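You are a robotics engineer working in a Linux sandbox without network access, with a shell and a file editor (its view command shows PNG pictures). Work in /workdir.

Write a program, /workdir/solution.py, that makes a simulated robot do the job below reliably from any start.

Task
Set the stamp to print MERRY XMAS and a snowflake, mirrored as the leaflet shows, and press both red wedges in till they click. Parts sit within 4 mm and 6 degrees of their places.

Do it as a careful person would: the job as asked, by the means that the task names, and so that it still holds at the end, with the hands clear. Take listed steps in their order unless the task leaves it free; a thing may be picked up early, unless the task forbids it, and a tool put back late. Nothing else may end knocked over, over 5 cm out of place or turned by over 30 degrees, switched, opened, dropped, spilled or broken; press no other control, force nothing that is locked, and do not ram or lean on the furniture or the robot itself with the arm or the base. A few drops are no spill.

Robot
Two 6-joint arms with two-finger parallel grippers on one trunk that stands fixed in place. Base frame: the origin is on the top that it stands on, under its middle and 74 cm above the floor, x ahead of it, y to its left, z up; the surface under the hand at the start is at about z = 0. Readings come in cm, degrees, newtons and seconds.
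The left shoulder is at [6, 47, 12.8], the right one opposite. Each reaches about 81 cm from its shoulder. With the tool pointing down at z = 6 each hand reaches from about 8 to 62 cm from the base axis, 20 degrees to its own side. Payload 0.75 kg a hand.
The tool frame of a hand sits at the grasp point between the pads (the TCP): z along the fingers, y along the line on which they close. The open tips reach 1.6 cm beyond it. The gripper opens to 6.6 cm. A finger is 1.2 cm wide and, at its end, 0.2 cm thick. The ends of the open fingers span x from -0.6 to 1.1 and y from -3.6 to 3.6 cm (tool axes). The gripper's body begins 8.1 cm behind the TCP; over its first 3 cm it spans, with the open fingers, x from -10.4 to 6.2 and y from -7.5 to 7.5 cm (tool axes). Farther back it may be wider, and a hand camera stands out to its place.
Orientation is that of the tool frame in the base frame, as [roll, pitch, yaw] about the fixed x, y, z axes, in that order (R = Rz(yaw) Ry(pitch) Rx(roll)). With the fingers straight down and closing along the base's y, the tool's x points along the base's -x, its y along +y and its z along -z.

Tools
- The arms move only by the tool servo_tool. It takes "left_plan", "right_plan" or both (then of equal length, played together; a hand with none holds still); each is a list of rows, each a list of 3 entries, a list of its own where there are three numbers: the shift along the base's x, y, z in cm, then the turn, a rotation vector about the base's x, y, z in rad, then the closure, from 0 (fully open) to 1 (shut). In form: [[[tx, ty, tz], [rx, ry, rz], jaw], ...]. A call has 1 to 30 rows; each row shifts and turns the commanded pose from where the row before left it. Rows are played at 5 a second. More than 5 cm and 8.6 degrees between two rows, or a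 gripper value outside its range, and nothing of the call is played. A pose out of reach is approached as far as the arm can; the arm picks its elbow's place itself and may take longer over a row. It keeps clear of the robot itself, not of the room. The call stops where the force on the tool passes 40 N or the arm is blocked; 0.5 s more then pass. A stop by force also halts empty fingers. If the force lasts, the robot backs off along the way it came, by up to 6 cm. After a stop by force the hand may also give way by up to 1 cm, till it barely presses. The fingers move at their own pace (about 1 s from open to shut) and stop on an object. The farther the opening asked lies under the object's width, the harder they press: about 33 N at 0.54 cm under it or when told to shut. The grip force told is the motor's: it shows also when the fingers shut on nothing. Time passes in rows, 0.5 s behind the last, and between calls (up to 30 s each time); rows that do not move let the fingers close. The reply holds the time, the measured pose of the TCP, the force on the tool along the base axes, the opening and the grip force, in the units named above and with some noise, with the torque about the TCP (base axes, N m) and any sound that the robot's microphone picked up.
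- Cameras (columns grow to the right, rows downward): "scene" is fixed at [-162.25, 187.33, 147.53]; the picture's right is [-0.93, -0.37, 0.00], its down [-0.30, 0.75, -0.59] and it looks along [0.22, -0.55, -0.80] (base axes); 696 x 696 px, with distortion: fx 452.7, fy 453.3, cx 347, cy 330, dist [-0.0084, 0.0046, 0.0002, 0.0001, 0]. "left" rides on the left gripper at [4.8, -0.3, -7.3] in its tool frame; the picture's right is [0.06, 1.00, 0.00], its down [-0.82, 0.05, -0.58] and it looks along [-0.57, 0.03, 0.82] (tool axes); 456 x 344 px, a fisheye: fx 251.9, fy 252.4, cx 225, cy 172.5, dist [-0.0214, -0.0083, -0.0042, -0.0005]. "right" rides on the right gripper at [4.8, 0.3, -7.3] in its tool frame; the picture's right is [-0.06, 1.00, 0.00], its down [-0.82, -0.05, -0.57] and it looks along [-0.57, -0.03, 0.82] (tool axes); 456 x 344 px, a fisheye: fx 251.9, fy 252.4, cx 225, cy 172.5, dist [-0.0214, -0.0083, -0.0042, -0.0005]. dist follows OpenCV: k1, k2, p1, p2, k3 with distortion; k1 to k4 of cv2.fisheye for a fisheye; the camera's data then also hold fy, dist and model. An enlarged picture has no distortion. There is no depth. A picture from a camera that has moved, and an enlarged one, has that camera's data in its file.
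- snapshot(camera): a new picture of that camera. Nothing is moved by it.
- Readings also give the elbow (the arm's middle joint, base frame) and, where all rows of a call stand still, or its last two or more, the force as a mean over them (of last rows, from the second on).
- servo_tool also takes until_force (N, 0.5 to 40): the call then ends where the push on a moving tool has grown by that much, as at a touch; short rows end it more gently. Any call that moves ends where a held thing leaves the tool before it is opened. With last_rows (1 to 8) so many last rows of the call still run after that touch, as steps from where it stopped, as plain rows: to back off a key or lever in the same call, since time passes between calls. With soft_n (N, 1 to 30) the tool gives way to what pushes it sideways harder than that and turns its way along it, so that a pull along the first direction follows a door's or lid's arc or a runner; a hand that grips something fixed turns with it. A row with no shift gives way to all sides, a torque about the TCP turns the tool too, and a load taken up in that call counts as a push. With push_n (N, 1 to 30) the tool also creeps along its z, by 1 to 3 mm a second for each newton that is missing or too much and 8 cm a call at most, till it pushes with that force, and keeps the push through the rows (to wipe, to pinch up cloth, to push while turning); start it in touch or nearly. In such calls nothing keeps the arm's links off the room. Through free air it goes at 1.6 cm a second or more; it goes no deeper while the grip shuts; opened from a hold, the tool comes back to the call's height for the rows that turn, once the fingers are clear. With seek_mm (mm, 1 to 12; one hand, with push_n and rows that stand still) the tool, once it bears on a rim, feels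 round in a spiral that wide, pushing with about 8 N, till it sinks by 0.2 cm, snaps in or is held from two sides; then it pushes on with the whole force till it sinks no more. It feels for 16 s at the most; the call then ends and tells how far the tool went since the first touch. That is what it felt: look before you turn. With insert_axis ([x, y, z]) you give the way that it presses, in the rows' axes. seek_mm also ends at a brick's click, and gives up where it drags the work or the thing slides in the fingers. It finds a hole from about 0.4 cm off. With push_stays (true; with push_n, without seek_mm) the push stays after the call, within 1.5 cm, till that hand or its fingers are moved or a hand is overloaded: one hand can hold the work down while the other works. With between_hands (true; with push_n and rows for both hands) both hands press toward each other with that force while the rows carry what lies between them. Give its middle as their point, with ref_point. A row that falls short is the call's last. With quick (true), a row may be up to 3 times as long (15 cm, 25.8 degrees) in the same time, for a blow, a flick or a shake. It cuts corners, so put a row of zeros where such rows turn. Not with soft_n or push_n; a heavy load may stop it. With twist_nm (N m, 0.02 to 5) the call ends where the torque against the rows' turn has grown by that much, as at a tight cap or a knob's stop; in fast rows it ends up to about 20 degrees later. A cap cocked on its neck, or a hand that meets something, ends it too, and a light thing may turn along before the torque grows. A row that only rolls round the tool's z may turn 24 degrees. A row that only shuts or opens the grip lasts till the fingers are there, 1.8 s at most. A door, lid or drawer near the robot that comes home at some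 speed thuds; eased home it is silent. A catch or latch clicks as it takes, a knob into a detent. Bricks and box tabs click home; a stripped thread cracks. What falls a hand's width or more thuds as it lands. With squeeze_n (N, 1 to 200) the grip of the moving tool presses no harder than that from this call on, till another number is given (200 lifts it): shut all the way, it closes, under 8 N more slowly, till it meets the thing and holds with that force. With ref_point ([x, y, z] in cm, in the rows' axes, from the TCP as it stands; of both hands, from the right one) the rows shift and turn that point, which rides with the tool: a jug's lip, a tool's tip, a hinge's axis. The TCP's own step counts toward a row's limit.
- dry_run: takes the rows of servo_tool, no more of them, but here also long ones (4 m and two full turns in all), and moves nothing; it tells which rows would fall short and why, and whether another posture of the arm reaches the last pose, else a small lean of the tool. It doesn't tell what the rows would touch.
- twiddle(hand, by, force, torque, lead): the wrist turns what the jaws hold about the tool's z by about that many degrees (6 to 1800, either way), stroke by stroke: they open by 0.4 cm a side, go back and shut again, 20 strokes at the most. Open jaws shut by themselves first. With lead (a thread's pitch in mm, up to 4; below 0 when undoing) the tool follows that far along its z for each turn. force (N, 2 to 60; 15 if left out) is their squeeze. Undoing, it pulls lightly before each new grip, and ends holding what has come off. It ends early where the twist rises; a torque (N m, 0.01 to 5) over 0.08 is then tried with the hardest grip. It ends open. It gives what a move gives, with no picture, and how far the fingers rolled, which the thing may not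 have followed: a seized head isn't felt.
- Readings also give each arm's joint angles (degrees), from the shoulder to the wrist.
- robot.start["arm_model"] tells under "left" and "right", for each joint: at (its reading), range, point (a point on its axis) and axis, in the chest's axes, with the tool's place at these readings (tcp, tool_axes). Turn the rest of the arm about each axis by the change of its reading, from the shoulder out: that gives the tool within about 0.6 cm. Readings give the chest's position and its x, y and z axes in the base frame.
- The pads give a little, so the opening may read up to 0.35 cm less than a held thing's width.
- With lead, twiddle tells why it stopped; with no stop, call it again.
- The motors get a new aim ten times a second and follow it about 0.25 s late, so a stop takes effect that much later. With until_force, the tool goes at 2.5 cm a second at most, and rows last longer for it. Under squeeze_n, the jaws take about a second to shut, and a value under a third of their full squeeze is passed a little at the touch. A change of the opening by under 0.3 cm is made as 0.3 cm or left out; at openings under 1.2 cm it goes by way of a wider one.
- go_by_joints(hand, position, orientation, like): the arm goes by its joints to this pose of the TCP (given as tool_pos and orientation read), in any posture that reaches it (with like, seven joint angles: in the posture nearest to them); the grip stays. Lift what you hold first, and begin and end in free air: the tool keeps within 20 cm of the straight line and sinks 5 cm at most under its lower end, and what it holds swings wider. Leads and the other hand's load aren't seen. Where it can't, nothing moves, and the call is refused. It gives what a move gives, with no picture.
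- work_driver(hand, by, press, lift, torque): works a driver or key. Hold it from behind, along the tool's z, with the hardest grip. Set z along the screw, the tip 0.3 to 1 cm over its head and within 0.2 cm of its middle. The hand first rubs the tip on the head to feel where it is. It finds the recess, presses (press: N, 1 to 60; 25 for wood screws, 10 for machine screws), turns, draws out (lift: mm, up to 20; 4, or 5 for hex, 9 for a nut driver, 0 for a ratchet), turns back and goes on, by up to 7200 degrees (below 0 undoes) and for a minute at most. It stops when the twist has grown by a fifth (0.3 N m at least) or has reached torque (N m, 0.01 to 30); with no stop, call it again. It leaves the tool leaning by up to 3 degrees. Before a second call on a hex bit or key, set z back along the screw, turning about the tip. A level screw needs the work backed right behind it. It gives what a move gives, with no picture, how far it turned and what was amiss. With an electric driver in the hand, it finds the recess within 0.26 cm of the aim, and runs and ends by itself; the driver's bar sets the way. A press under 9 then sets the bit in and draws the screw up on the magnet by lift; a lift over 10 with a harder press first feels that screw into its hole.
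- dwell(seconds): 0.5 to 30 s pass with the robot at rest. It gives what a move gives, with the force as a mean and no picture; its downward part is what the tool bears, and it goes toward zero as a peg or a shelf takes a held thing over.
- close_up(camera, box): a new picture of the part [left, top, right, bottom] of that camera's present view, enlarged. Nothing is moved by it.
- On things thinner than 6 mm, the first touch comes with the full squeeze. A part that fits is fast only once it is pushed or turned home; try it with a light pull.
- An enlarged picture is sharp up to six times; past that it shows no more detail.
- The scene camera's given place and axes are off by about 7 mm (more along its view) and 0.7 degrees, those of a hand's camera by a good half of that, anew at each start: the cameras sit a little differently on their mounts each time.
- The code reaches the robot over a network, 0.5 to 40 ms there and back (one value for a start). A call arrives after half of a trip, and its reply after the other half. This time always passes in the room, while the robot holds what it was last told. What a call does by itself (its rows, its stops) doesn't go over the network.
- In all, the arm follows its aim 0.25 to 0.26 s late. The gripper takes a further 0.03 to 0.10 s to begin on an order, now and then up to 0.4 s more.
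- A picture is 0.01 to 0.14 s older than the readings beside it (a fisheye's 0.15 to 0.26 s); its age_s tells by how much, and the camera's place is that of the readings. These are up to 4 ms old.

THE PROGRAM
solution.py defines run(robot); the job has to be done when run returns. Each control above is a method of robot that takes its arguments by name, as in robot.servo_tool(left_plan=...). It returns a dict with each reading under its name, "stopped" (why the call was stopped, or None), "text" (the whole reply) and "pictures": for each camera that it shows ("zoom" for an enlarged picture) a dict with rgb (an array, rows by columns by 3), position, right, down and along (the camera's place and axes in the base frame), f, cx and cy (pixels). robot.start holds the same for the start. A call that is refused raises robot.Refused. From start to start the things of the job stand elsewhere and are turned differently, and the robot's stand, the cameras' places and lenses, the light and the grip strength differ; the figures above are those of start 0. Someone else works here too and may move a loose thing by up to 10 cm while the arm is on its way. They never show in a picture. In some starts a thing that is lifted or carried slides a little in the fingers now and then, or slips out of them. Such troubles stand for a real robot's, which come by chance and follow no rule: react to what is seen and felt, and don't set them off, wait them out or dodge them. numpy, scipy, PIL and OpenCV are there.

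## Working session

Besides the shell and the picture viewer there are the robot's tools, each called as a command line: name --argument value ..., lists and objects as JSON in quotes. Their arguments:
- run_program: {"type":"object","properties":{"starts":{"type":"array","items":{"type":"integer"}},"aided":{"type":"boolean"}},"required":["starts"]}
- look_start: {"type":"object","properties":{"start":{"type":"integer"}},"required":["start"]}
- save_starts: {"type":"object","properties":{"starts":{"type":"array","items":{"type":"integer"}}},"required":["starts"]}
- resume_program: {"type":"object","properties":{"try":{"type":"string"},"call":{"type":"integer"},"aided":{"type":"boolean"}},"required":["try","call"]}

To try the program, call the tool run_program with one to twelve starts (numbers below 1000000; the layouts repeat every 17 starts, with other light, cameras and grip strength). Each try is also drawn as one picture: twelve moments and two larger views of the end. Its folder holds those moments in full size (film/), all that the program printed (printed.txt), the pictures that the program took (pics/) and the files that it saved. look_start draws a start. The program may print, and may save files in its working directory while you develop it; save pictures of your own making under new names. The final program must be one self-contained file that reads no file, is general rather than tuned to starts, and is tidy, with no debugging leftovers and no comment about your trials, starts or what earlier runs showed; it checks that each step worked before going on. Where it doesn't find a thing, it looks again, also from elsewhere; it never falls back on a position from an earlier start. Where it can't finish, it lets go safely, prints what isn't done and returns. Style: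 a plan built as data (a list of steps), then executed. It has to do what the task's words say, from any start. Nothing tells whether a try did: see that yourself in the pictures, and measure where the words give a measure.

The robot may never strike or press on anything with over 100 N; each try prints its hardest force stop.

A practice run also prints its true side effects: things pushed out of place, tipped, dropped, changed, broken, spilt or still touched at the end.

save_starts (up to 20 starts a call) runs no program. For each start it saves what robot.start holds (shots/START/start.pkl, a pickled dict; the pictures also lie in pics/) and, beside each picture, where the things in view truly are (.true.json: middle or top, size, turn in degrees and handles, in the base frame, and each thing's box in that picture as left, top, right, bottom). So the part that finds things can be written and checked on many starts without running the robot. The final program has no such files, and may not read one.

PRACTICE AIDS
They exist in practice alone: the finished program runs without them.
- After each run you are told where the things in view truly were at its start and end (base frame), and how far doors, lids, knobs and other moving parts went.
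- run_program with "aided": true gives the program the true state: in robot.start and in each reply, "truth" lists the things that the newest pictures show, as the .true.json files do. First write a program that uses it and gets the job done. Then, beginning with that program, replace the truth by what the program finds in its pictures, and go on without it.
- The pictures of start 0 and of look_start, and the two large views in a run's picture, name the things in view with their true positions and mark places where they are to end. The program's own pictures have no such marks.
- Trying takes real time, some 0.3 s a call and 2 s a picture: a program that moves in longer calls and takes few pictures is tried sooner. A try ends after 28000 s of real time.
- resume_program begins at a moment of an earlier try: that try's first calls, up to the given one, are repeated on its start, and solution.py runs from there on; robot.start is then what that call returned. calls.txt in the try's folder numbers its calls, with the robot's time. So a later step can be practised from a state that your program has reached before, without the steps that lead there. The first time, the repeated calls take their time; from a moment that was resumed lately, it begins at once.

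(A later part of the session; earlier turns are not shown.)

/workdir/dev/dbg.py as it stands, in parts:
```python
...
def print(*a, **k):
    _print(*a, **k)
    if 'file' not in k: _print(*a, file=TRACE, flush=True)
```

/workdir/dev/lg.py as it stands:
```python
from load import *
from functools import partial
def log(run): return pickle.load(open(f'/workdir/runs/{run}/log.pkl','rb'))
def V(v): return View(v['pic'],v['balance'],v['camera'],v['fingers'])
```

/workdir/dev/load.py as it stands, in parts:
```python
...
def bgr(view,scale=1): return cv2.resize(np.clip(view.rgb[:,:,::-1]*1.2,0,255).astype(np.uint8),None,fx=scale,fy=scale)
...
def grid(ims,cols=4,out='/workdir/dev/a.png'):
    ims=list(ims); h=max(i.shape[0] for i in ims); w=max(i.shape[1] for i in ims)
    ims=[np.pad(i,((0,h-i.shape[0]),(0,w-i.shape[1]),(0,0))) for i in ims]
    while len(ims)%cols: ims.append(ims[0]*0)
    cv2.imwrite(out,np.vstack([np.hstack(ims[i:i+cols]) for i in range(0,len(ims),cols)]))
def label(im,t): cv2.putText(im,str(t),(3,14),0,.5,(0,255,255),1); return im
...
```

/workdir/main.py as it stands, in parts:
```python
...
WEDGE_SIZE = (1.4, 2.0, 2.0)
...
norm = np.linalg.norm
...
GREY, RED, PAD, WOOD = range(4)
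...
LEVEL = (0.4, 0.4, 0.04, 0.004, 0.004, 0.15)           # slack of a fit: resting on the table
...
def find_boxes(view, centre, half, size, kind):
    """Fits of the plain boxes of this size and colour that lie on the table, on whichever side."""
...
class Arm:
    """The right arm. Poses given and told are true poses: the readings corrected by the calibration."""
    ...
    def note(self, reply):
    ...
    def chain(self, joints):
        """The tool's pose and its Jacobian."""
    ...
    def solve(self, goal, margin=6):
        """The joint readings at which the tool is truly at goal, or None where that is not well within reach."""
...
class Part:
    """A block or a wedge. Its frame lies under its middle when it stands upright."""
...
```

```bash
cd /workdir/dev && python3 - <<'E'
from lg import *
for run,a,b in (('016_start0',88,104),('016_start15',90,102)):
    L=log(run)
    for c in L['calls']:
        if a<=c[0]<=b and c[1]=='servo_tool': print(c[0], c[3]['right_tool_pos'], c[3].get('right_mean force',c[3]['right_ft_force']), c[3]['right_moment'], c[3]['right_grip_width'])
    print()
L=log('016_start1')
print([(c[0],c[3]['heard']) for c in L['calls'] if 'heard' in c[3]], [(c[0],c[3]['stopped']) for c in L['calls'] if c[3].get('stopped')])
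for c in L['calls']:
    if c[0]>520 and c[3].get('truth'):
        w=[(t['centre'],t['tilt'],t['foot_top_z']) for t in c[3]['truth'] if 'wedge' in t['name'] and abs(t['centre'][0]-34)<1 and t['centre'][2]<2.2]
        if w!=globals().get('last'): print(c[0],w); last=w
E
grep drag ../runs/016_start*/trace.txt
```

```text
89 [15.45, -20.8, 25.37] [0.92, 4.09, 2.08] [-0.02, 0.04, -0.06] 6.59
92 [15.93, -36.46, 25.07] [1.09, 2.09, 1.69] [0.09, -0.03, -0.04] 6.59
95 [18.65, -34.88, 6.67] [0.31, 0.37, 1.68] [-0.01, 0.07, 0.02] 6.59
96 [18.66, -34.96, 6.59] [0.85, 1.05, 1.34] [-0.07, 0.06, 0.02] 3.7
98 [18.92, -34.63, 4.05] [-0.21, 1.13, 1.83] [-0.03, -0.02, 0.01] 3.7
100 [18.9, -34.64, 2.27] [0.44, 0.71, 1.73] [-0.03, 0.03, -0.01] 3.7
101 [18.9, -34.61, 2.25] [0.39, 0.54, 3.54] [0.1, 0.05, 0.03] 2.3
102 [18.96, -33.93, 2.2] [-0.9, 0.2, 3.2] [0.19, -0.01, 0.07] 2.32
103 [18.94, -33.96, 2.23] [-0.37, -0.07, 2.09] [-0.03, 0.02, -0.02] 3.4
104 [18.76, -34.25, 6.24] [-0.87, -0.4, -2.55] [0.08, -0.02, -0.03] 3.4

90 [13.22, -6.17, 6.01] [0.18, -0.3, -2.01] [0.05, 0.03, -0.02] 3.7
92 [13.22, -6.23, 4.02] [0.33, 0.53, 1.63] [-0.05, 0.02, 0.02] 3.7
93 [13.24, -6.2, 3.71] [-0.31, -4.35, 0.1] [-0.02, 0.02, 0.01] 3.7
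95 [13.23, -6.05, 2.16] [0.52, 0.67, 1.55] [-0.04, 0.04, 0.01] 3.7
96 [13.24, -6.05, 2.11] [0.53, 0.61, 4.4] [-0.12, -0.04, 0.03] 2.29
97 [15.46, -6.09, 1.86] [-7.12, -6.29, 0.42] [0.1, -0.21, -0.1] 2.31
98 [16.02, -6.11, 1.88] [-4.57, -3.53, -0.22] [0.04, 0.03, -0.01] 3.46
99 [17.04, -6.31, 5.87] [-0.2, -0.28, -2.32] [0.09, 0.02, -0.05] 3.4
100 [17.1, -6.3, 5.9] [-0.04, 0.41, -2.16] [0.04, 0.06, -0.01] 6.6
102 [13.95, -6.25, 25.04] [-0.62, -5.7, -2.29] [0.07, 0.02, 0.01] 6.6

[(673, 'snap'), (824, 'snap')] [(623, 'stopped in row 4 (right hand): the force on the tool passed its limit at 40 N (the readings are from after the stop); the commanded pose is now the measured one')]
521 []
523 [([34.0, -19.5, 1.8], 15, [0.7, 3.0])]
525 [([34.0, -19.5, 1.9], 15, [0.7, 3.0])]
528 [([34.0, -19.5, 1.8], 15, [0.6, 3.0])]
529 [([34.0, -19.5, 1.7], 15, [0.6, 2.9])]
533 [([34.0, -19.5, 1.7], 14, [0.6, 2.9])]
535 [([34.0, -19.5, 1.7], 13, [0.6, 2.9])]
536 [([34.0, -19.5, 1.7], 12, [0.6, 2.9])]
537 [([34.0, -19.5, 1.8], 12, [0.6, 3.0])]
538 [([33.9, -19.5, 1.8], 0, [0.8, 2.8])]
556 [([33.9, -19.5, 1.8], 0, [0.7, 2.8])]
557 [([33.8, -19.5, 1.8], 1, [0.7, 2.8])]
558 [([33.8, -19.5, 1.8], 3, [0.7, 2.8])]
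559 [([33.8, -19.5, 1.7], 6, [0.6, 2.8])]
560 [([33.8, -19.5, 1.7], 7, [0.6, 2.8])]
561 [([33.8, -19.5, 1.7], 8, [0.6, 2.8])]
563 [([33.8, -19.5, 1.7], 9, [0.6, 2.8])]
565 [([33.9, -19.5, 1.8], 0, [0.8, 2.8])]
585 [([33.9, -19.5, 1.8], 0, [0.7, 2.8])]
586 [([33.9, -19.5, 1.8], 1, [0.7, 2.8])]
587 [([33.8, -19.6, 1.8], 6, [0.7, 2.9])]
588 [([33.8, -19.6, 1.7], 7, [0.6, 2.8])]
589 [([33.8, -19.6, 1.7], 11, [0.6, 2.9])]
590 [([33.8, -19.6, 1.7], 12, [0.6, 2.9])]
594 [([33.9, -19.5, 1.8], 0, [0.8, 2.8])]
609 [([33.9, -19.5, 1.8], 1, [0.7, 2.8])]
610 [([33.9, -19.5, 1.8], 0, [0.8, 2.8])]
611 [([33.9, -19.6, 1.8], 0, [0.8, 2.8])]
612 [([33.8, -19.6, 1.8], 1, [0.7, 2.8])]
613 [([33.8, -19.6, 1.8], 2, [0.7, 2.8])]
614 [([33.8, -19.6, 1.8], 5, [0.7, 2.9])]
615 [([33.8, -19.6, 1.8], 7, [0.7, 2.9])]
616 [([33.8, -19.6, 1.8], 9, [0.6, 2.9])]
617 [([33.8, -19.6, 1.7], 10, [0.6, 2.9])]
618 [([33.8, -19.6, 1.7], 12, [0.6, 2.9])]
621 [([33.7, -19.6, 1.7], 12, [0.6, 2.9])]
622 [([33.7, -19.6, 1.7], 13, [0.6, 2.9])]
623 [([33.8, -19.6, 1.8], 6, [0.7, 2.9])]
624 [([33.8, -19.5, 1.8], 0, [0.8, 2.8])]
641 [([33.8, -19.6, 1.8], 1, [0.7, 2.8])]
642 [([33.8, -19.6, 1.8], 2, [0.7, 2.8])]
643 [([33.8, -19.6, 1.8], 3, [0.7, 2.8])]
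644 [([33.8, -19.6, 1.7], 7, [0.6, 2.8])]
645 [([33.8, -19.6, 1.7], 8, [0.6, 2.8])]
650 [([33.8, -19.6, 1.8], 1, [0.7, 2.8])]
651 [([33.8, -19.6, 1.8], 0, [0.8, 2.8])]
665 [([33.8, -19.6, 1.8], 0, [0.7, 2.8])]
666 [([33.8, -19.6, 1.8], 1, [0.7, 2.8])]
667 [([33.8, -19.6, 1.8], 2, [0.7, 2.8])]
668 [([33.8, -19.6, 1.7], 5, [0.6, 2.8])]
669 [([33.8, -19.6, 1.7], 7, [0.6, 2.8])]
670 [([33.8, -19.6, 1.7], 6, [0.6, 2.8])]
671 [([33.8, -19.6, 1.7], 5, [0.6, 2.8])]
673 [([33.7, -19.6, 1.7], 5, [0.6, 2.7])]
674 [([33.8, -19.6, 1.7], 0, [0.6, 2.7])]
764 [([34.1, -24.0, 2.0], 0, [1.0, 3.1]), ([33.8, -19.6, 1.7], 0, [0.6, 2.7])]
766 [([34.1, -24.0, 1.8], 12, [0.6, 2.9]), ([33.8, -19.6, 1.7], 0, [0.6, 2.7])]
768 [([34.1, -24.0, 1.8], 13, [0.6, 2.9]), ([33.8, -19.6, 1.7], 0, [0.6, 2.7])]
769 [([34.1, -24.0, 1.7], 13, [0.6, 2.9]), ([33.8, -19.6, 1.7], 0, [0.6, 2.7])]
774 [([34.1, -24.0, 1.7], 12, [0.6, 2.9]), ([33.8, -19.6, 1.7], 0, [0.6, 2.7])]
776 [([34.1, -24.0, 1.7], 11, [0.6, 2.8]), ([33.8, -19.6, 1.7], 0, [0.6, 2.7])]
777 [([34.1, -24.0, 1.7], 9, [0.6, 2.8]), ([33.8, -19.6, 1.7], 0, [0.6, 2.7])]
778 [([34.0, -24.0, 1.7], 8, [0.6, 2.8]), ([33.8, -19.6, 1.7], 0, [0.6, 2.7])]
779 [([34.1, -24.0, 1.8], 8, [0.7, 2.9]), ([33.8, -19.6, 1.7], 0, [0.6, 2.7])]
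780 [([34.0, -24.0, 1.8], 0, [0.8, 2.8]), ([33.8, -19.6, 1.7], 0, [0.6, 2.7])]
791 [([33.9, -24.1, 1.8], 3, [0.7, 2.8]), ([33.8, -19.6, 1.7], 0, [0.6, 2.7])]
792 [([33.9, -24.1, 1.8], 4, [0.7, 2.8]), ([33.8, -19.6, 1.7], 0, [0.6, 2.7])]
793 [([33.9, -24.1, 1.8], 7, [0.6, 2.9]), ([33.8, -19.6, 1.7], 0, [0.6, 2.7])]
794 [([33.9, -24.1, 1.7], 9, [0.6, 2.9]), ([33.8, -19.6, 1.7], 0, [0.6, 2.7])]
795 [([33.9, -24.1, 1.7], 11, [0.6, 2.9]), ([33.8, -19.6, 1.7], 0, [0.6, 2.7])]
796 [([33.9, -24.1, 1.7], 12, [0.6, 2.9]), ([33.8, -19.6, 1.7], 0, [0.6, 2.7])]
798 [([33.9, -24.1, 1.7], 13, [0.6, 2.9]), ([33.8, -19.6, 1.7], 0, [0.6, 2.7])]
800 [([33.9, -24.0, 1.8], 6, [0.7, 2.9]), ([33.8, -19.6, 1.7], 0, [0.6, 2.7])]
801 [([34.0, -24.0, 1.8], 0, [0.8, 2.8]), ([33.8, -19.6, 1.7], 0, [0.6, 2.7])]
819 [([34.0, -24.0, 1.8], 0, [0.7, 2.8]), ([33.8, -19.6, 1.7], 0, [0.6, 2.7])]
820 [([34.0, -24.0, 1.8], 1, [0.7, 2.8]), ([33.8, -19.6, 1.7], 0, [0.6, 2.7])]
823 [([34.0, -24.0, 1.7], 2, [0.7, 2.8]), ([33.8, -19.7, 1.7], 0, [0.6, 2.7])]
824 [([34.0, -24.0, 1.7], 0, [0.6, 2.7]), ([33.8, -19.7, 1.7], 0, [0.6, 2.7])]
825 [([34.0, -24.0, 1.6], 0, [0.6, 2.7]), ([33.8, -19.7, 1.7], 0, [0.6, 2.7])]
../runs/016_start0/trace.txt:93 drag [0.  3.8] 0.0
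../runs/016_start15/trace.txt:86 drag [3.8 0. ] 18.0
```

```bash
cd /workdir
awk '$1>=396 && $1<=430' runs/016_start0/trace.txt | cut -c1-130 | grep -v firm; echo ...; awk '$1>=500 && $1<=562' runs/016_start0/trace.txt | cut -c1-130 | grep -v firm; echo; awk '$1>=392 && $1<=404' runs/016_start6/trace.txt | cut -c1-130
cd dev; python3 - <<'E'
from lg import *
def pick(run,ns):
    L=log(run); return [label(bgr(V(v)),f"{run[-7:]} {v['n']}") for v in L['views'] if v['n'] in ns]
L=log('016_start0'); print([(v['n'],v['who'][-2:]) for v in L['views'] if 520<=v['n']<=565])
ims=pick('016_start0',[408,406,407,560,561,562])[-4:]+pick('016_start6',[401,403])+pick('016_start15',[428,473])
grid(ims,4)
# stiffness
class R: pass
r=R(); r.start=pickle.load(open('../shots/1/start.pkl','rb')); arm=Arm(r)
L=log('016_start1'); C={c[0]:c for c in L['calls']}
for a,b in ((528,536),(557,564),(666,672),(769,778),(792,799)):
    arm.note(C[a][3]); q0=arm.joints; P,J=arm.chain(q0); w=lambda c:np.r_[c[3]['right_mean force'],np.array(c[3]['right_moment'])*100]
    d=sum(np.r_[r_[0],r_[1]] for n in range(a+1,b+1) for r_ in C[n][2]['right_plan'])
    arm.note(C[b][3]); dq=np.linalg.solve(J,d)-(arm.joints-q0); tau=J.T@(w(C[b])-w(C[a]))
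    print(np.degrees(dq),tau.round(),(-tau/np.degrees(dq)).round())
E
```

```text
397   held 0.9 77 ch [-0.    0.    0.01] [0.1 0.  0.1]
398      H 0.9 177 [0.01 0.01 0.02] | at [ 0.42 -2.06  4.76] [ 1.  -0.2 -0.3] F [1.06, 2.29, 0.05]
400      H 0.87 152 [0.01 0.01 0.02] | at [ 0.37 -2.43  3.48] [-0.3  0.3  0.2] F [-0.32, 1.15, 1.79]
402      H 0.91 159 [0.01 0.01 0.02] | at [ 0.39 -2.25  3.37] [0.1 0.3 0.1] F [-0.06, 0.06, 1.63]
404      H 0.88 127 [0.01 0.01 0.03] | at [ 0.46 -2.11  2.06] [ 0.3  0.2 -0.3] F [0.94, -0.12, 1.64]
406      H 0.89 135 [0.01 0.01 0.03] | at [ 0.26 -2.29  1.97] [-0.1  0.7 -0.5] F [0.65, -0.31, 1.18]
408      H 0.91 135 [0.01 0.01 0.02] | at [ 0.24 -2.19  1.95] [ 0.1  0.7 -0.3] F [0.41, 0.69, 0.42]
418   held 0.93 80 ch [-0.01  0.01  0.01] [0.3 0.4 0.1]
419      H 0.9 170 [0.01 0.01 0.02] | at [ 0.24 -2.31  4.4 ] [ 0.  -0.5 -0.1] F [2.16, 1.58, 0.37]
421      H 0.9 158 [0.01 0.01 0.02] | at [ 0.22 -2.28  3.51] [-0.6 -0.   0.3] F [0.58, 0.98, 1.92]
423      H 0.89 158 [0.01 0.01 0.02] | at [ 0.45 -2.1   3.55] [0.5 0.  0.2] F [0.51, 1.6, 0.99]
425      H 0.88 130 [0.01 0.01 0.03] | at [ 0.26 -2.37  1.98] [-0.2  0.5  0.3] F [-0.11, 1.16, 2.09]
427      H 0.9 128 [0.01 0.01 0.02] | at [ 0.4  -2.27  1.88] [0.1 0.5 0.4] F [-0.51, 1.35, 1.07]
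...
500   held 0.95 114 ch [ 0.09 -0.02 -0.07] [-0.2  0.6  0. ]
501   held 0.95 114 ch [ 0.   -0.   -0.01] [-0.1  0.  -0. ]
504   held 0.93 112 ch [ 0.    0.   -0.01] [ 0.   0.1 -0. ]
507   held 0.93 112 ch [-0.    0.    0.01] [0.  0.  0.1]
510 S 510 [ 36.   -19.     1.22] 0
514   loc 0.84 113 [-0.12  0.14 -0.03]
517   loc 0.99 132 [-0.01 -0.01 -0.02]
522   loc 1.0 132 [ 0.04  0.03 -0.03]
523   grip 1.88 33.4 [-0.06 -0.02 -0.2 ]
525   held 0.92 112 ch [ 0.07 -0.05 -0.09] [-0.4  0.7  0.3]
526   held 0.93 113 ch [ 0.   -0.   -0.01] [-0.1  0.1 -0.1]
529   held 0.92 112 ch [ 0.   -0.   -0.01] [-0.1 -0.  -0. ]
533   held 0.91 111 ch [-0.    0.    0.01] [ 0. -0.  0.]
536 S 536 [ 36.   -19.     1.22] 0
540   loc 0.87 116 [ 0.05  0.08 -0.03]
543   loc 0.99 132 [-0.   -0.01 -0.03]
545   loc 0.98 130 [ 0.05 -0.02 -0.03]
546   grip 1.88 33.0 [ 0.11 -0.    0.01]
548   held 0.94 109 ch [ 0.01  0.05 -0.11] [-0.   0.8 -0. ]
549   held 0.94 109 ch [ 0.    0.   -0.01] [0.  0.  0.1]
552   held 0.93 108 ch [-0. -0.  0.] [-0.1 -0.   0.1]
555   held 0.95 110 ch [-0.    0.    0.01] [ 0.  -0.  -0.1]
558 S 558 [ 36.   -19.     1.22] 0
562   loc 0.45 60 [ 0.03  0.28 -0.01]

392   grip 1.9 30.8 [ 0.02 -0.06  0.07]
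394   held 1.0 90 ch [-0.01 -0.03 -0.07] [-0.3 -0.9 -0.4]
398   held 1.0 90 ch [-0.01  0.   -0.03] [-0.1 -0.1  0. ]
399   firm 0.98 88 0.004
399      H 0.55 36 [0.25 0.01 0.02] | at [-2.87 -2.07  4.15] [-0.2 -0.4  0.2] F [-1.0, -4.16, -0.56]
401   firm 0.98 88 0.005
401      H 0.57 34 [0.25 0.01 0.03] | at [-2.84 -2.29  3.6 ] [-0.5  0.  -0.1] F [0.7, 0.14, 1.27]
403   firm 0.88 63 0.006
[(522, ['take', 'relocate']), (525, ['take', 'look_at_part']), (526, ['put_aside', 'look_at_part']), (529, ['set_down', 'look_at_part']), (533, ['set_down', 'look_at_part']), (540, ['take', 'relocate']), (543, ['take', 'relocate']), (545, ['take', 'relocate']), (548, ['take', 'look_at_part']), (549, ['put_aside', 'look_at_part']), (552, ['set_down', 'look_at_part']), (555, ['set_down', 'look_at_part']), (562, ['take', 'relocate'])]
[ 0.08  1.96  2.45 -0.88  0.01  0.1 ] [   13. -1021.  -794.   125.   -42.     1.] [-162.  521.  324.  143. 3652.  -10.]
[-0.21  1.77  2.46 -0.1   0.44  0.02] [   30. -1036.  -889.    23.  -148.    -6.] [144. 585. 361. 236. 340. 267.]
[-0.15  1.55  1.97  0.01  0.63 -0.08] [ -28. -859. -803.   -2. -166.    1.] [-182.  553.  407.  183.  262.   11.]
[ 0.1   2.06  2.48 -0.91  0.32  0.12] [  27. -945. -784.  101.  -63.   -2.] [-272.  459.  316.  111.  196.   13.]
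[-0.09  1.76  2.08 -0.35  0.74 -0.  ] [  23. -988. -920.   22. -146.    4.] [ 247.  562.  442.   62.  197. 1681.]
```

View /workdir/dev/a.png

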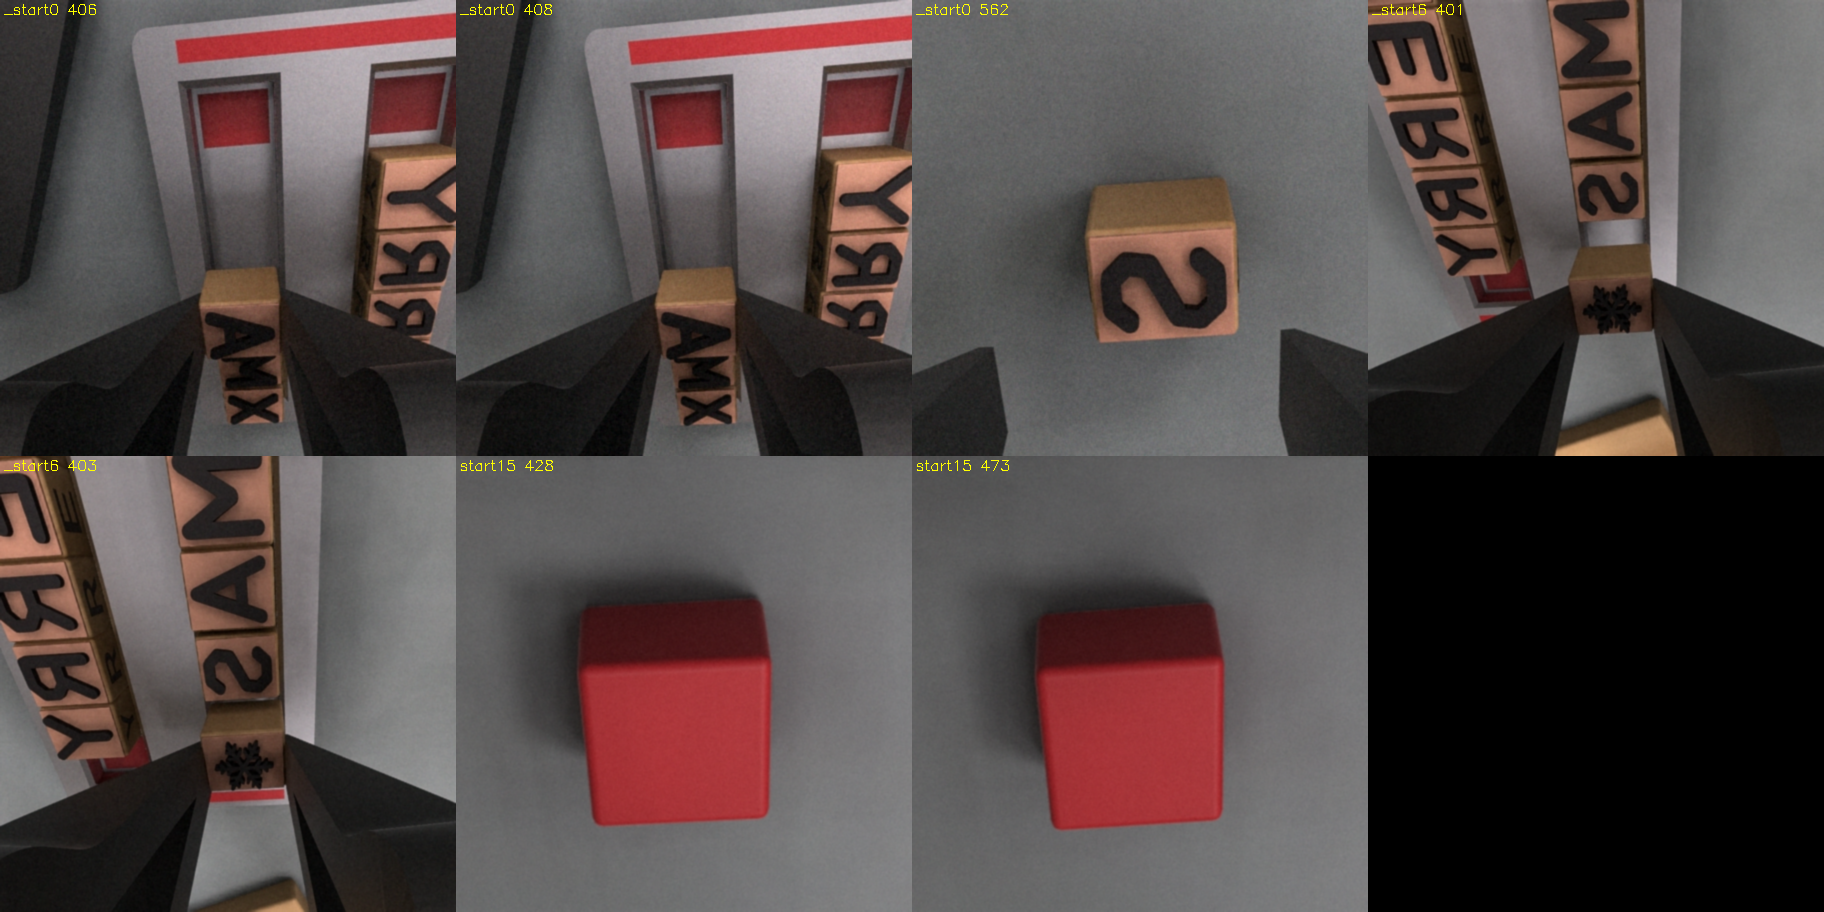

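```bash
cd /workdir/dev && python3 - <<'E'
from lg import *
L=log('016_start0'); C={c[0]:c for c in L['calls']}
for n in (407,409,410,426,428):
    c=C[n]; print(n,c[3]['right_tool_pos'],c[3]['right_orientation'],c[3]['right_mean force'],c[3]['right_moment'],[(t['centre'],t['tilt']) for t in c[3]['truth'] if 'letter a' in t['name']])
for d in L['drives']:
    if d[0] in (403,405,407,409,424,426,428): print(d[0], np.degrees(d[2]-d[1]), np.degrees(d[3]-d[1]), d[5][:3])
for c in L['calls']:
    if c[0]>560 and c[3].get('truth'):
        w=[(t['centre'],t['tilt']) for t in c[3]['truth'] if 'letter s' in t['name']]
        if w and w!=globals().get('last') and w[0][0][2]<1.5: print(c[0],w); last=w
L=log('016_start15')
v=[v for v in L['views'] if v['n']==428][0]; view=V(v); w=[p for p in v['state']['loose'] if p[0]=='wedge']
for s,p,k in w:
    c=Part(s,p).centre
    if norm(c-view.eye)<20:
        for z in (0.04,0.12,0.3):
            import builtins
            g=find_boxes.__globals__; g['LEVEL']=(0.4,0.4,z,0.01,0.01,0.15)
            f=find_boxes(view,c,1.5,WEDGE_SIZE,RED); print(z,c,[(round(x.support,2),x.found,Part(s,x.pose).centre) for x in f])
E
grep survey ../runs/016_start0/trace.txt;  awk '$1>=660 && $1<=680' ../runs/016_start0/trace.txt | cut -c1-130 | grep -v firm
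```

```text
407 [18.51, -36.07, 4.73] [-177.1, 0.7, 168.4] [0.41, 0.69, 0.42] [-0.04, 0.02, -0.05] [([18.0, -35.4, 3.3], 1)]
409 [18.67, -36.0, 4.08] [-177.4, 1.0, 168.6] [-4.58, -4.54, 18.91] [-0.04, 0.15, -0.05] [([18.2, -35.3, 2.7], 0)]
410 [18.67, -36.02, 4.06] [-177.4, 1.0, 168.7] [-0.94, -1.39, 10.01] [-0.01, 0.02, -0.05] [([18.2, -35.3, 2.7], 0)]
426 [18.67, -36.17, 4.68] [-176.8, 1.2, 169.1] [-0.51, 1.35, 1.07] [-0.06, 0.02, -0.06] [([18.1, -35.5, 3.3], 1)]
428 [18.73, -36.06, 4.01] [-177.0, 1.7, 168.5] [-3.89, -6.01, 21.19] [0.0, 0.24, 0.05] [([18.2, -35.4, 2.6], 1)]
403 [ 0.    2.16  1.65  0.11 -3.77  0.  ] [ 0.05  2.2   1.45 -0.08 -3.84  0.66] [-0.14 -0.08 -0.07]
405 [0.   0.   0.   0.14 0.32 0.  ] [-0.03  0.17  0.13  0.24  0.32  0.02] [0.09 0.06 0.1 ]
407 [ 0.    0.    0.   -0.09 -0.33  0.  ] [ 0.16  0.02  0.03  0.13 -0.21 -0.11] [ 0.12 -0.04  0.02]
409 [ 0.    1.9   1.38 -0.38 -3.52  0.  ] [-0.1   1.18  0.7  -0.18 -2.31 -0.11] [-0.1  -0.11 -0.49]
424 [ 0.    2.51  1.83 -0.04 -3.77  0.  ] [-0.11  2.46  1.85  0.03 -3.48 -0.14] [ 0.06  0.09 -0.01]
426 [ 0.    0.    0.    0.02 -0.51  0.  ] [-0.42  0.32 -0.01  0.16 -0.59 -0.6 ] [-0.04  0.07  0.09]
428 [ 0.82  1.87  1.23 -0.72 -3.23  1.78] [ 0.45  1.14  0.79 -0.43 -2.31  1.42] [-0.09 -0.03 -0.39]
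561 [([35.7, -19.0, 1.3], 0)]
612 [([35.7, -19.0, 1.3], 1)]
623 [([35.6, -19.4, 1.3], 0)]
648 [([35.5, -19.3, 1.3], 0)]
660 [([35.5, -19.2, 1.3], 0)]
671 [([37.4, -18.2, 0.8], 90)]
0.04 [ 26.93 -34.14   0.72] []
0.12 [ 26.93 -34.14   0.72] [(np.float64(1.0), np.int64(72), array([ 27.  , -34.16,   0.99]))]
0.3 [ 26.93 -34.14   0.72] [(np.float64(1.0), np.int64(72), array([ 27.  , -34.18,   1.01]))]
93 survey *AEMMRRSXYww
143 survey *AEMMRRSXYww
484 survey *Sww
600 survey *Sww
716 survey *ww
753 survey *ww
790 survey *ww
660   grip 1.88 33.1 [ 0.07 -0.02  0.08]
662   held 0.92 109 ch [ 0.03  0.02 -0.16] [-0.5  0.8  1.1]
663   held 0.91 106 ch [ 0.  0. -0.] [ 0.1 -0.   0.3]
666   held 0.92 108 ch [-0.  0.  0.] [0. 0. 0.]
669   held 0.91 107 ch [0. 0. 0.] [ 0. -0. -0.]
672 S 672 [ 36.   -19.     1.22] 0
676   loc 0.0 0 [0. 0. 0.]
```

```bash
cd /workdir/dev
python3 - <<'E'
from lg import *
L=log('016_start0'); C={c[0]:c for c in L['calls']}
for n in list(range(555,558))+list(range(665,673)):
    c=C[n]
    if c[1]=='servo_tool': print(n,c[3]['right_tool_pos'],c[3]['right_orientation'],c[3]['right_mean force'],c[3]['right_grip_width'],[(t['centre'],t['tilt'],t['yaw']) for t in c[3]['truth'] if 'letter s' in t['name']], len(c[2]['right_plan']))
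for v in L['views']:
    if v['n'] in (555,669): print(v['state']['grip'], v['pose'][:3,3])
ims=[label(bgr(V(v)),v['n']) for v in L['views'] if v['n'] in (659,666,669,676)]
grid(ims,4)
E
```

```text
556 [35.91, -19.76, 2.96] [-179.5, -0.2, -149.6] [1.01, 0.38, 1.44] 1.88 [([35.6, -19.3, 1.6], 1, 28.0)] 5
557 [35.91, -19.78, 2.94] [-179.4, -0.2, -149.6] [0.71, 0.1, 1.39] 2.98 [([35.7, -19.0, 1.3], 0, 29.0)] 2
665 [35.96, -19.72, 7.1] [-178.0, -0.2, -147.5] [3.85, 3.59, -0.25] 1.88 [([35.6, -19.3, 5.8], 1, 31.0)] 5
667 [35.67, -19.91, 4.12] [-178.1, -0.5, -147.4] [0.75, 0.37, 1.48] 1.88 [([35.3, -19.5, 2.8], 1, 31.0)] 6
668 [35.75, -19.82, 3.65] [-178.1, -0.6, -147.4] [-3.05, -3.12, 0.04] 1.88 [([35.4, -19.4, 2.3], 1, 31.0)] 5
670 [35.99, -19.58, 2.96] [-178.2, 0.0, -147.2] [0.62, 0.73, 1.7] 1.88 [([35.7, -19.2, 1.6], 1, 31.0)] 5
671 [36.0, -19.62, 2.88] [-178.1, 0.0, -147.2] [0.6, 0.46, 1.79] 2.98 [([37.4, -18.2, 0.8], 90, -165.0)] 2
672 [35.85, -19.77, 6.72] [-177.7, -1.4, -147.3] [-0.25, -0.17, -2.36] 2.98 [([37.4, -18.2, 0.8], 90, -165.0)] 6
[[-1.   -0.    0.02  0.07]
 [-0.    1.    0.01 -0.  ]
 [-0.02  0.01 -1.    3.03]
 [ 0.    0.    0.    1.  ]] [ 35.98 -18.96   3.77]
[[-1.    0.01  0.02  0.09]
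 [ 0.01  1.    0.    0.01]
 [-0.02  0.   -1.    3.  ]
 [ 0.    0.    0.    1.  ]] [ 35.97 -19.     3.82]
```

View /workdir/dev/a.png

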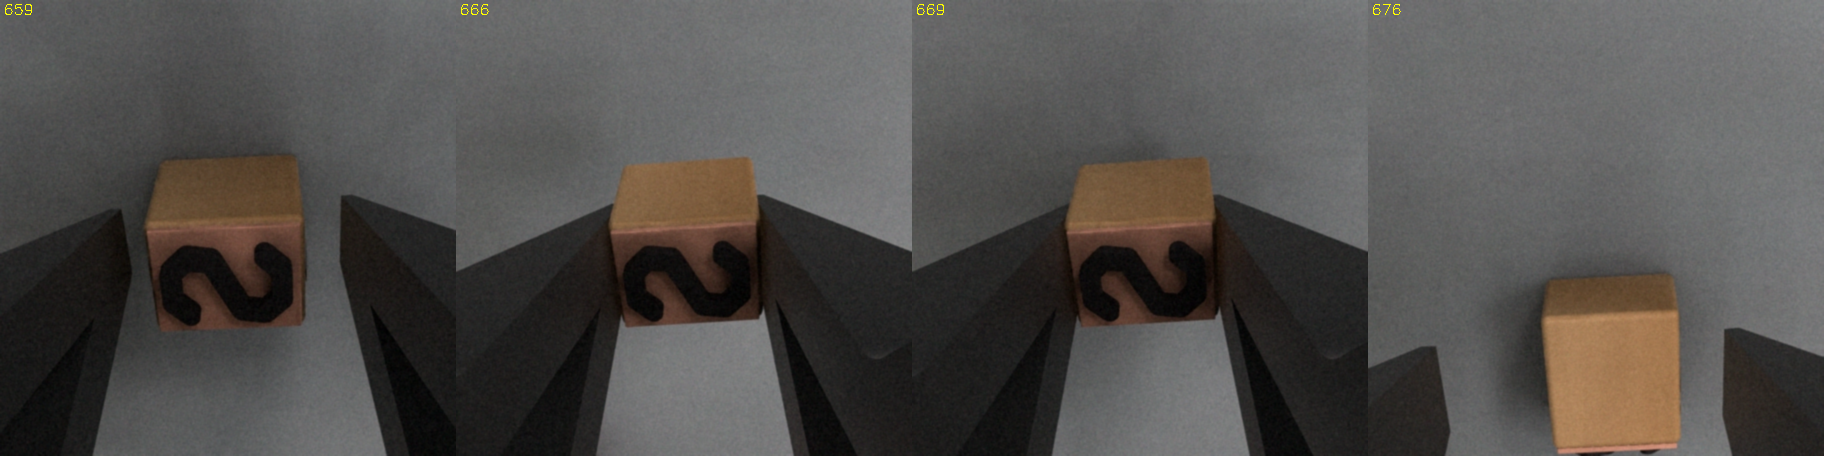

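```bash
cd /workdir && ls -la . src dev && wc -l src/*.py && cat dev/build.sh && cat src/00_head.py src/10_math.py
```

```text
.:
total 188
drwxr-xr-x  9 agent agent  4096 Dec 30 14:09 .
drwxr-xr-x 22 root  root   4096 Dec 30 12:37 ..
drwxr-xr-x  2 agent agent  4096 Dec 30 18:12 __pycache__
drwxr-xr-x  4 agent agent  4096 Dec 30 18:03 dev
-rw-r--r--  1 agent agent 72472 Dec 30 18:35 main.py
drwxr-xr-x  2 agent agent  4096 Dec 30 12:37 pics
drwxr-xr-x 27 agent agent  4096 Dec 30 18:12 runs
drwxr-xr-x 19 agent agent  4096 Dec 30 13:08 shots
-rw-r--r--  1 agent agent 74885 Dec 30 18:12 solution.py
drwxr-xr-x  2 agent agent  4096 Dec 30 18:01 src
drwxr-xr-x  3 agent agent  4096 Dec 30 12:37 start0

dev:
total 56132
drwxr-xr-x 4 agent agent     4096 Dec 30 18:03 .
drwxr-xr-x 9 agent agent     4096 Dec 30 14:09 ..
-rw-r--r-- 1 agent agent      608 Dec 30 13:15 Ms.pkl
-rw-r--r-- 1 agent agent   978594 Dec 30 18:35 a.png
-rw-r--r-- 1 agent agent     5873 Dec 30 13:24 b1.py
-rw-r--r-- 1 agent agent 56233279 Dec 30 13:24 bM.pkl
-rwxr-xr-x 1 agent agent      417 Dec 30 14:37 build.sh
-rw-r--r-- 1 agent agent     2398 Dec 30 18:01 dbg.py
-rw-r--r-- 1 agent agent     1383 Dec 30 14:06 e1.py
-rw-r--r-- 1 agent agent     1611 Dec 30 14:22 e2.py
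-rw-r--r-- 1 agent agent      916 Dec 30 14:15 e3.py
-rw-r--r-- 1 agent agent      881 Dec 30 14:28 e4.py
-rw-r--r-- 1 agent agent     1196 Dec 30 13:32 f1.py
-rw-r--r-- 1 agent agent     3284 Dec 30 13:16 geo.py
-rw-r--r-- 1 agent agent     2187 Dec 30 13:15 h1.py
-rw-r--r-- 1 agent agent     2102 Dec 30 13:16 h2.py
-rw-r--r-- 1 agent agent     1062 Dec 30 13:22 k1.py
-rw-r--r-- 1 agent agent    15431 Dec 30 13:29 k10.pkl
-rw-r--r-- 1 agent agent    15431 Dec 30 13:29 k14.pkl
-rw-r--r-- 1 agent agent     1853 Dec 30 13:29 k2.py
-rw-r--r-- 1 agent agent     2043 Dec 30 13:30 k3.py
-rw-r--r-- 1 agent agent     1765 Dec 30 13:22 kin.py
-rw-r--r-- 1 agent agent    99006 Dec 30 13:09 layouts.png
-rw-r--r-- 1 agent agent     1648 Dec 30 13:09 layouts.py
-rw-r--r-- 1 agent agent      195 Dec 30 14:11 lg.py
-rw-r--r-- 1 agent agent     2501 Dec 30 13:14 lib0.py
-rw-r--r-- 1 agent agent     1584 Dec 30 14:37 load.py
-rw-r--r-- 1 agent agent      771 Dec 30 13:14 mont.py
-rw-r--r-- 1 agent agent     1080 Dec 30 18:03 plan.py
drwxr-xr-x 2 agent agent     4096 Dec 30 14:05 src_old
drwxr-xr-x 2 agent agent     4096 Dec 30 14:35 src_v1
-rw-r--r-- 1 agent agent      786 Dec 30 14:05 t1.py
-rw-r--r-- 1 agent agent      592 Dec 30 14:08 t2.py
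-rw-r--r-- 1 agent agent     1094 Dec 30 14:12 t3.py
-rw-r--r-- 1 agent agent      760 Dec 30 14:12 t4.py
-rw-r--r-- 1 agent agent      285 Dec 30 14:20 t5.py

src:
total 96
drwxr-xr-x 2 agent agent  4096 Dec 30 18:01 .
drwxr-xr-x 9 agent agent  4096 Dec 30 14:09 ..
-rw-r--r-- 1 agent agent   899 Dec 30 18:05 00_head.py
-rw-r--r-- 1 agent agent  1722 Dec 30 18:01 10_math.py
-rw-r--r-- 1 agent agent  8165 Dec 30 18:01 20_view.py
-rw-r--r-- 1 agent agent  6959 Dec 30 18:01 30_models.py
-rw-r--r-- 1 agent agent  8278 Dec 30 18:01 35_find.py
-rw-r--r-- 1 agent agent 12066 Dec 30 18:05 40_arm.py
-rw-r--r-- 1 agent agent  4277 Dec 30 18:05 50_room.py
-rw-r--r-- 1 agent agent  7734 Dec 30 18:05 60_scout.py
-rw-r--r-- 1 agent agent  7575 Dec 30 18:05 65_grips.py
-rw-r--r-- 1 agent agent  7641 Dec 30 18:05 70_hand.py
-rw-r--r-- 1 agent agent  7156 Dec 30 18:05 80_job.py
   25 src/00_head.py
   69 src/10_math.py
  169 src/20_view.py
  132 src/30_models.py
  147 src/35_find.py
  236 src/40_arm.py
   84 src/50_room.py
  156 src/60_scout.py
  137 src/65_grips.py
  157 src/70_hand.py
  167 src/80_job.py
 1479 total
#!/bin/bash
# build.sh [exp.py] : dev build;  build.sh final : clean build
cd /workdir
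cat src/*.py > main.py
if [ "$1" = final ]; then grep -v '# DEBUG$' main.py > solution.py
elif [ -n "$1" ]; then (cat main.py; echo; echo "job_run = dev_run = run"; cat dev/dbg.py $1) > solution.py
else (cat main.py; echo; echo "dev_run = run"; cat dev/dbg.py) > solution.py; fi
python3 -m py_compile solution.py && wc -l main.py
"""Sets a stamp to print MERRY XMAS and a snowflake, and locks both rows with the red wedges."""
import itertools
from collections import namedtuple
from copy import copy
from functools import partial

import cv2
import numpy as np
from numpy.lib.stride_tricks import sliding_window_view
from scipy.ndimage import gaussian_filter1d
from scipy.optimize import least_squares
from scipy.signal import detrend
from scipy.spatial import ConvexHull
from scipy.spatial.transform import Rotation

BLOCK_SIZE = (1.6, 2.0, 2.5)
BODY_TOP, PAD_TOP, FACE_HEIGHT, PAD_HALF = 2.2, 2.28, 2.4, (0.755, 0.955)
WEDGE_SIZE = (1.4, 2.0, 2.0)
HOLDER_SIZE, HOLDER_TOP, FLOOR = (11.8, 8.6, 1.6), 1.6, 0.6
ROW_Y = (2.2, -2.2)
WEDGE = "wedge"
LINES = ("MERRY", "XMAS*")          # as the holder's rows print them; * is the snowflake
FIRST_X, WEDGE_X = 3.98, -3.93      # where along a row its first block and its wedge sit


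# ---------------------------------------------------------------- poses

inv = np.linalg.inv
norm = np.linalg.norm


def pose_of(rotation=np.eye(3), position=(0, 0, 0)):
    pose = np.eye(4)
    pose[:3, :3], pose[:3, 3] = rotation, position
    return pose


def shift(x, y, z):
    return pose_of(position=(x, y, z))


def turn(axis, degrees):
    return pose_of(Rotation.from_euler(axis, degrees, degrees=True).as_matrix())


def small_move(step):
    """The pose given by a shift and a rotation vector."""
    return pose_of(Rotation.from_rotvec(step[3:]).as_matrix(), step[:3])


def move_of(pose):
    """The inverse of small_move."""
    return np.r_[pose[:3, 3], Rotation.from_matrix(pose[:3, :3]).as_rotvec()]


def gap_between(pose, goal):
    """Shift and rotation vector, in the outer frame's axes, from pose to goal."""
    return np.r_[goal[:3, 3] - pose[:3, 3], Rotation.from_matrix(goal[:3, :3] @ pose[:3, :3].T).as_rotvec()]


def apply(pose, points):
    return np.asarray(points, float) @ pose[:3, :3].T + pose[:3, 3]


def from_axes(axes, position):
    """A pose from three roughly orthonormal axes."""
    left, _, right = np.linalg.svd(np.array(axes, float).T)
    return pose_of(left @ right, position)


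def unit(vectors):
    return vectors / (norm(vectors, axis=-1, keepdims=True) + 1e-12)


def yaw_of(pose):
    return np.degrees(np.arctan2(pose[1, 0], pose[0, 0]))


def tilt_of(pose):
    return np.degrees(np.arccos(np.clip(pose[2, 2], -1, 1)))


def on_table(x, y, yaw):
    return shift(x, y, 0) @ turn("z", yaw)


def levelled(pose):
    return on_table(pose[0, 3], pose[1, 3], yaw_of(pose))


def wrapped(degrees, period=360):
    return (degrees + period / 2) % period - period / 2
```

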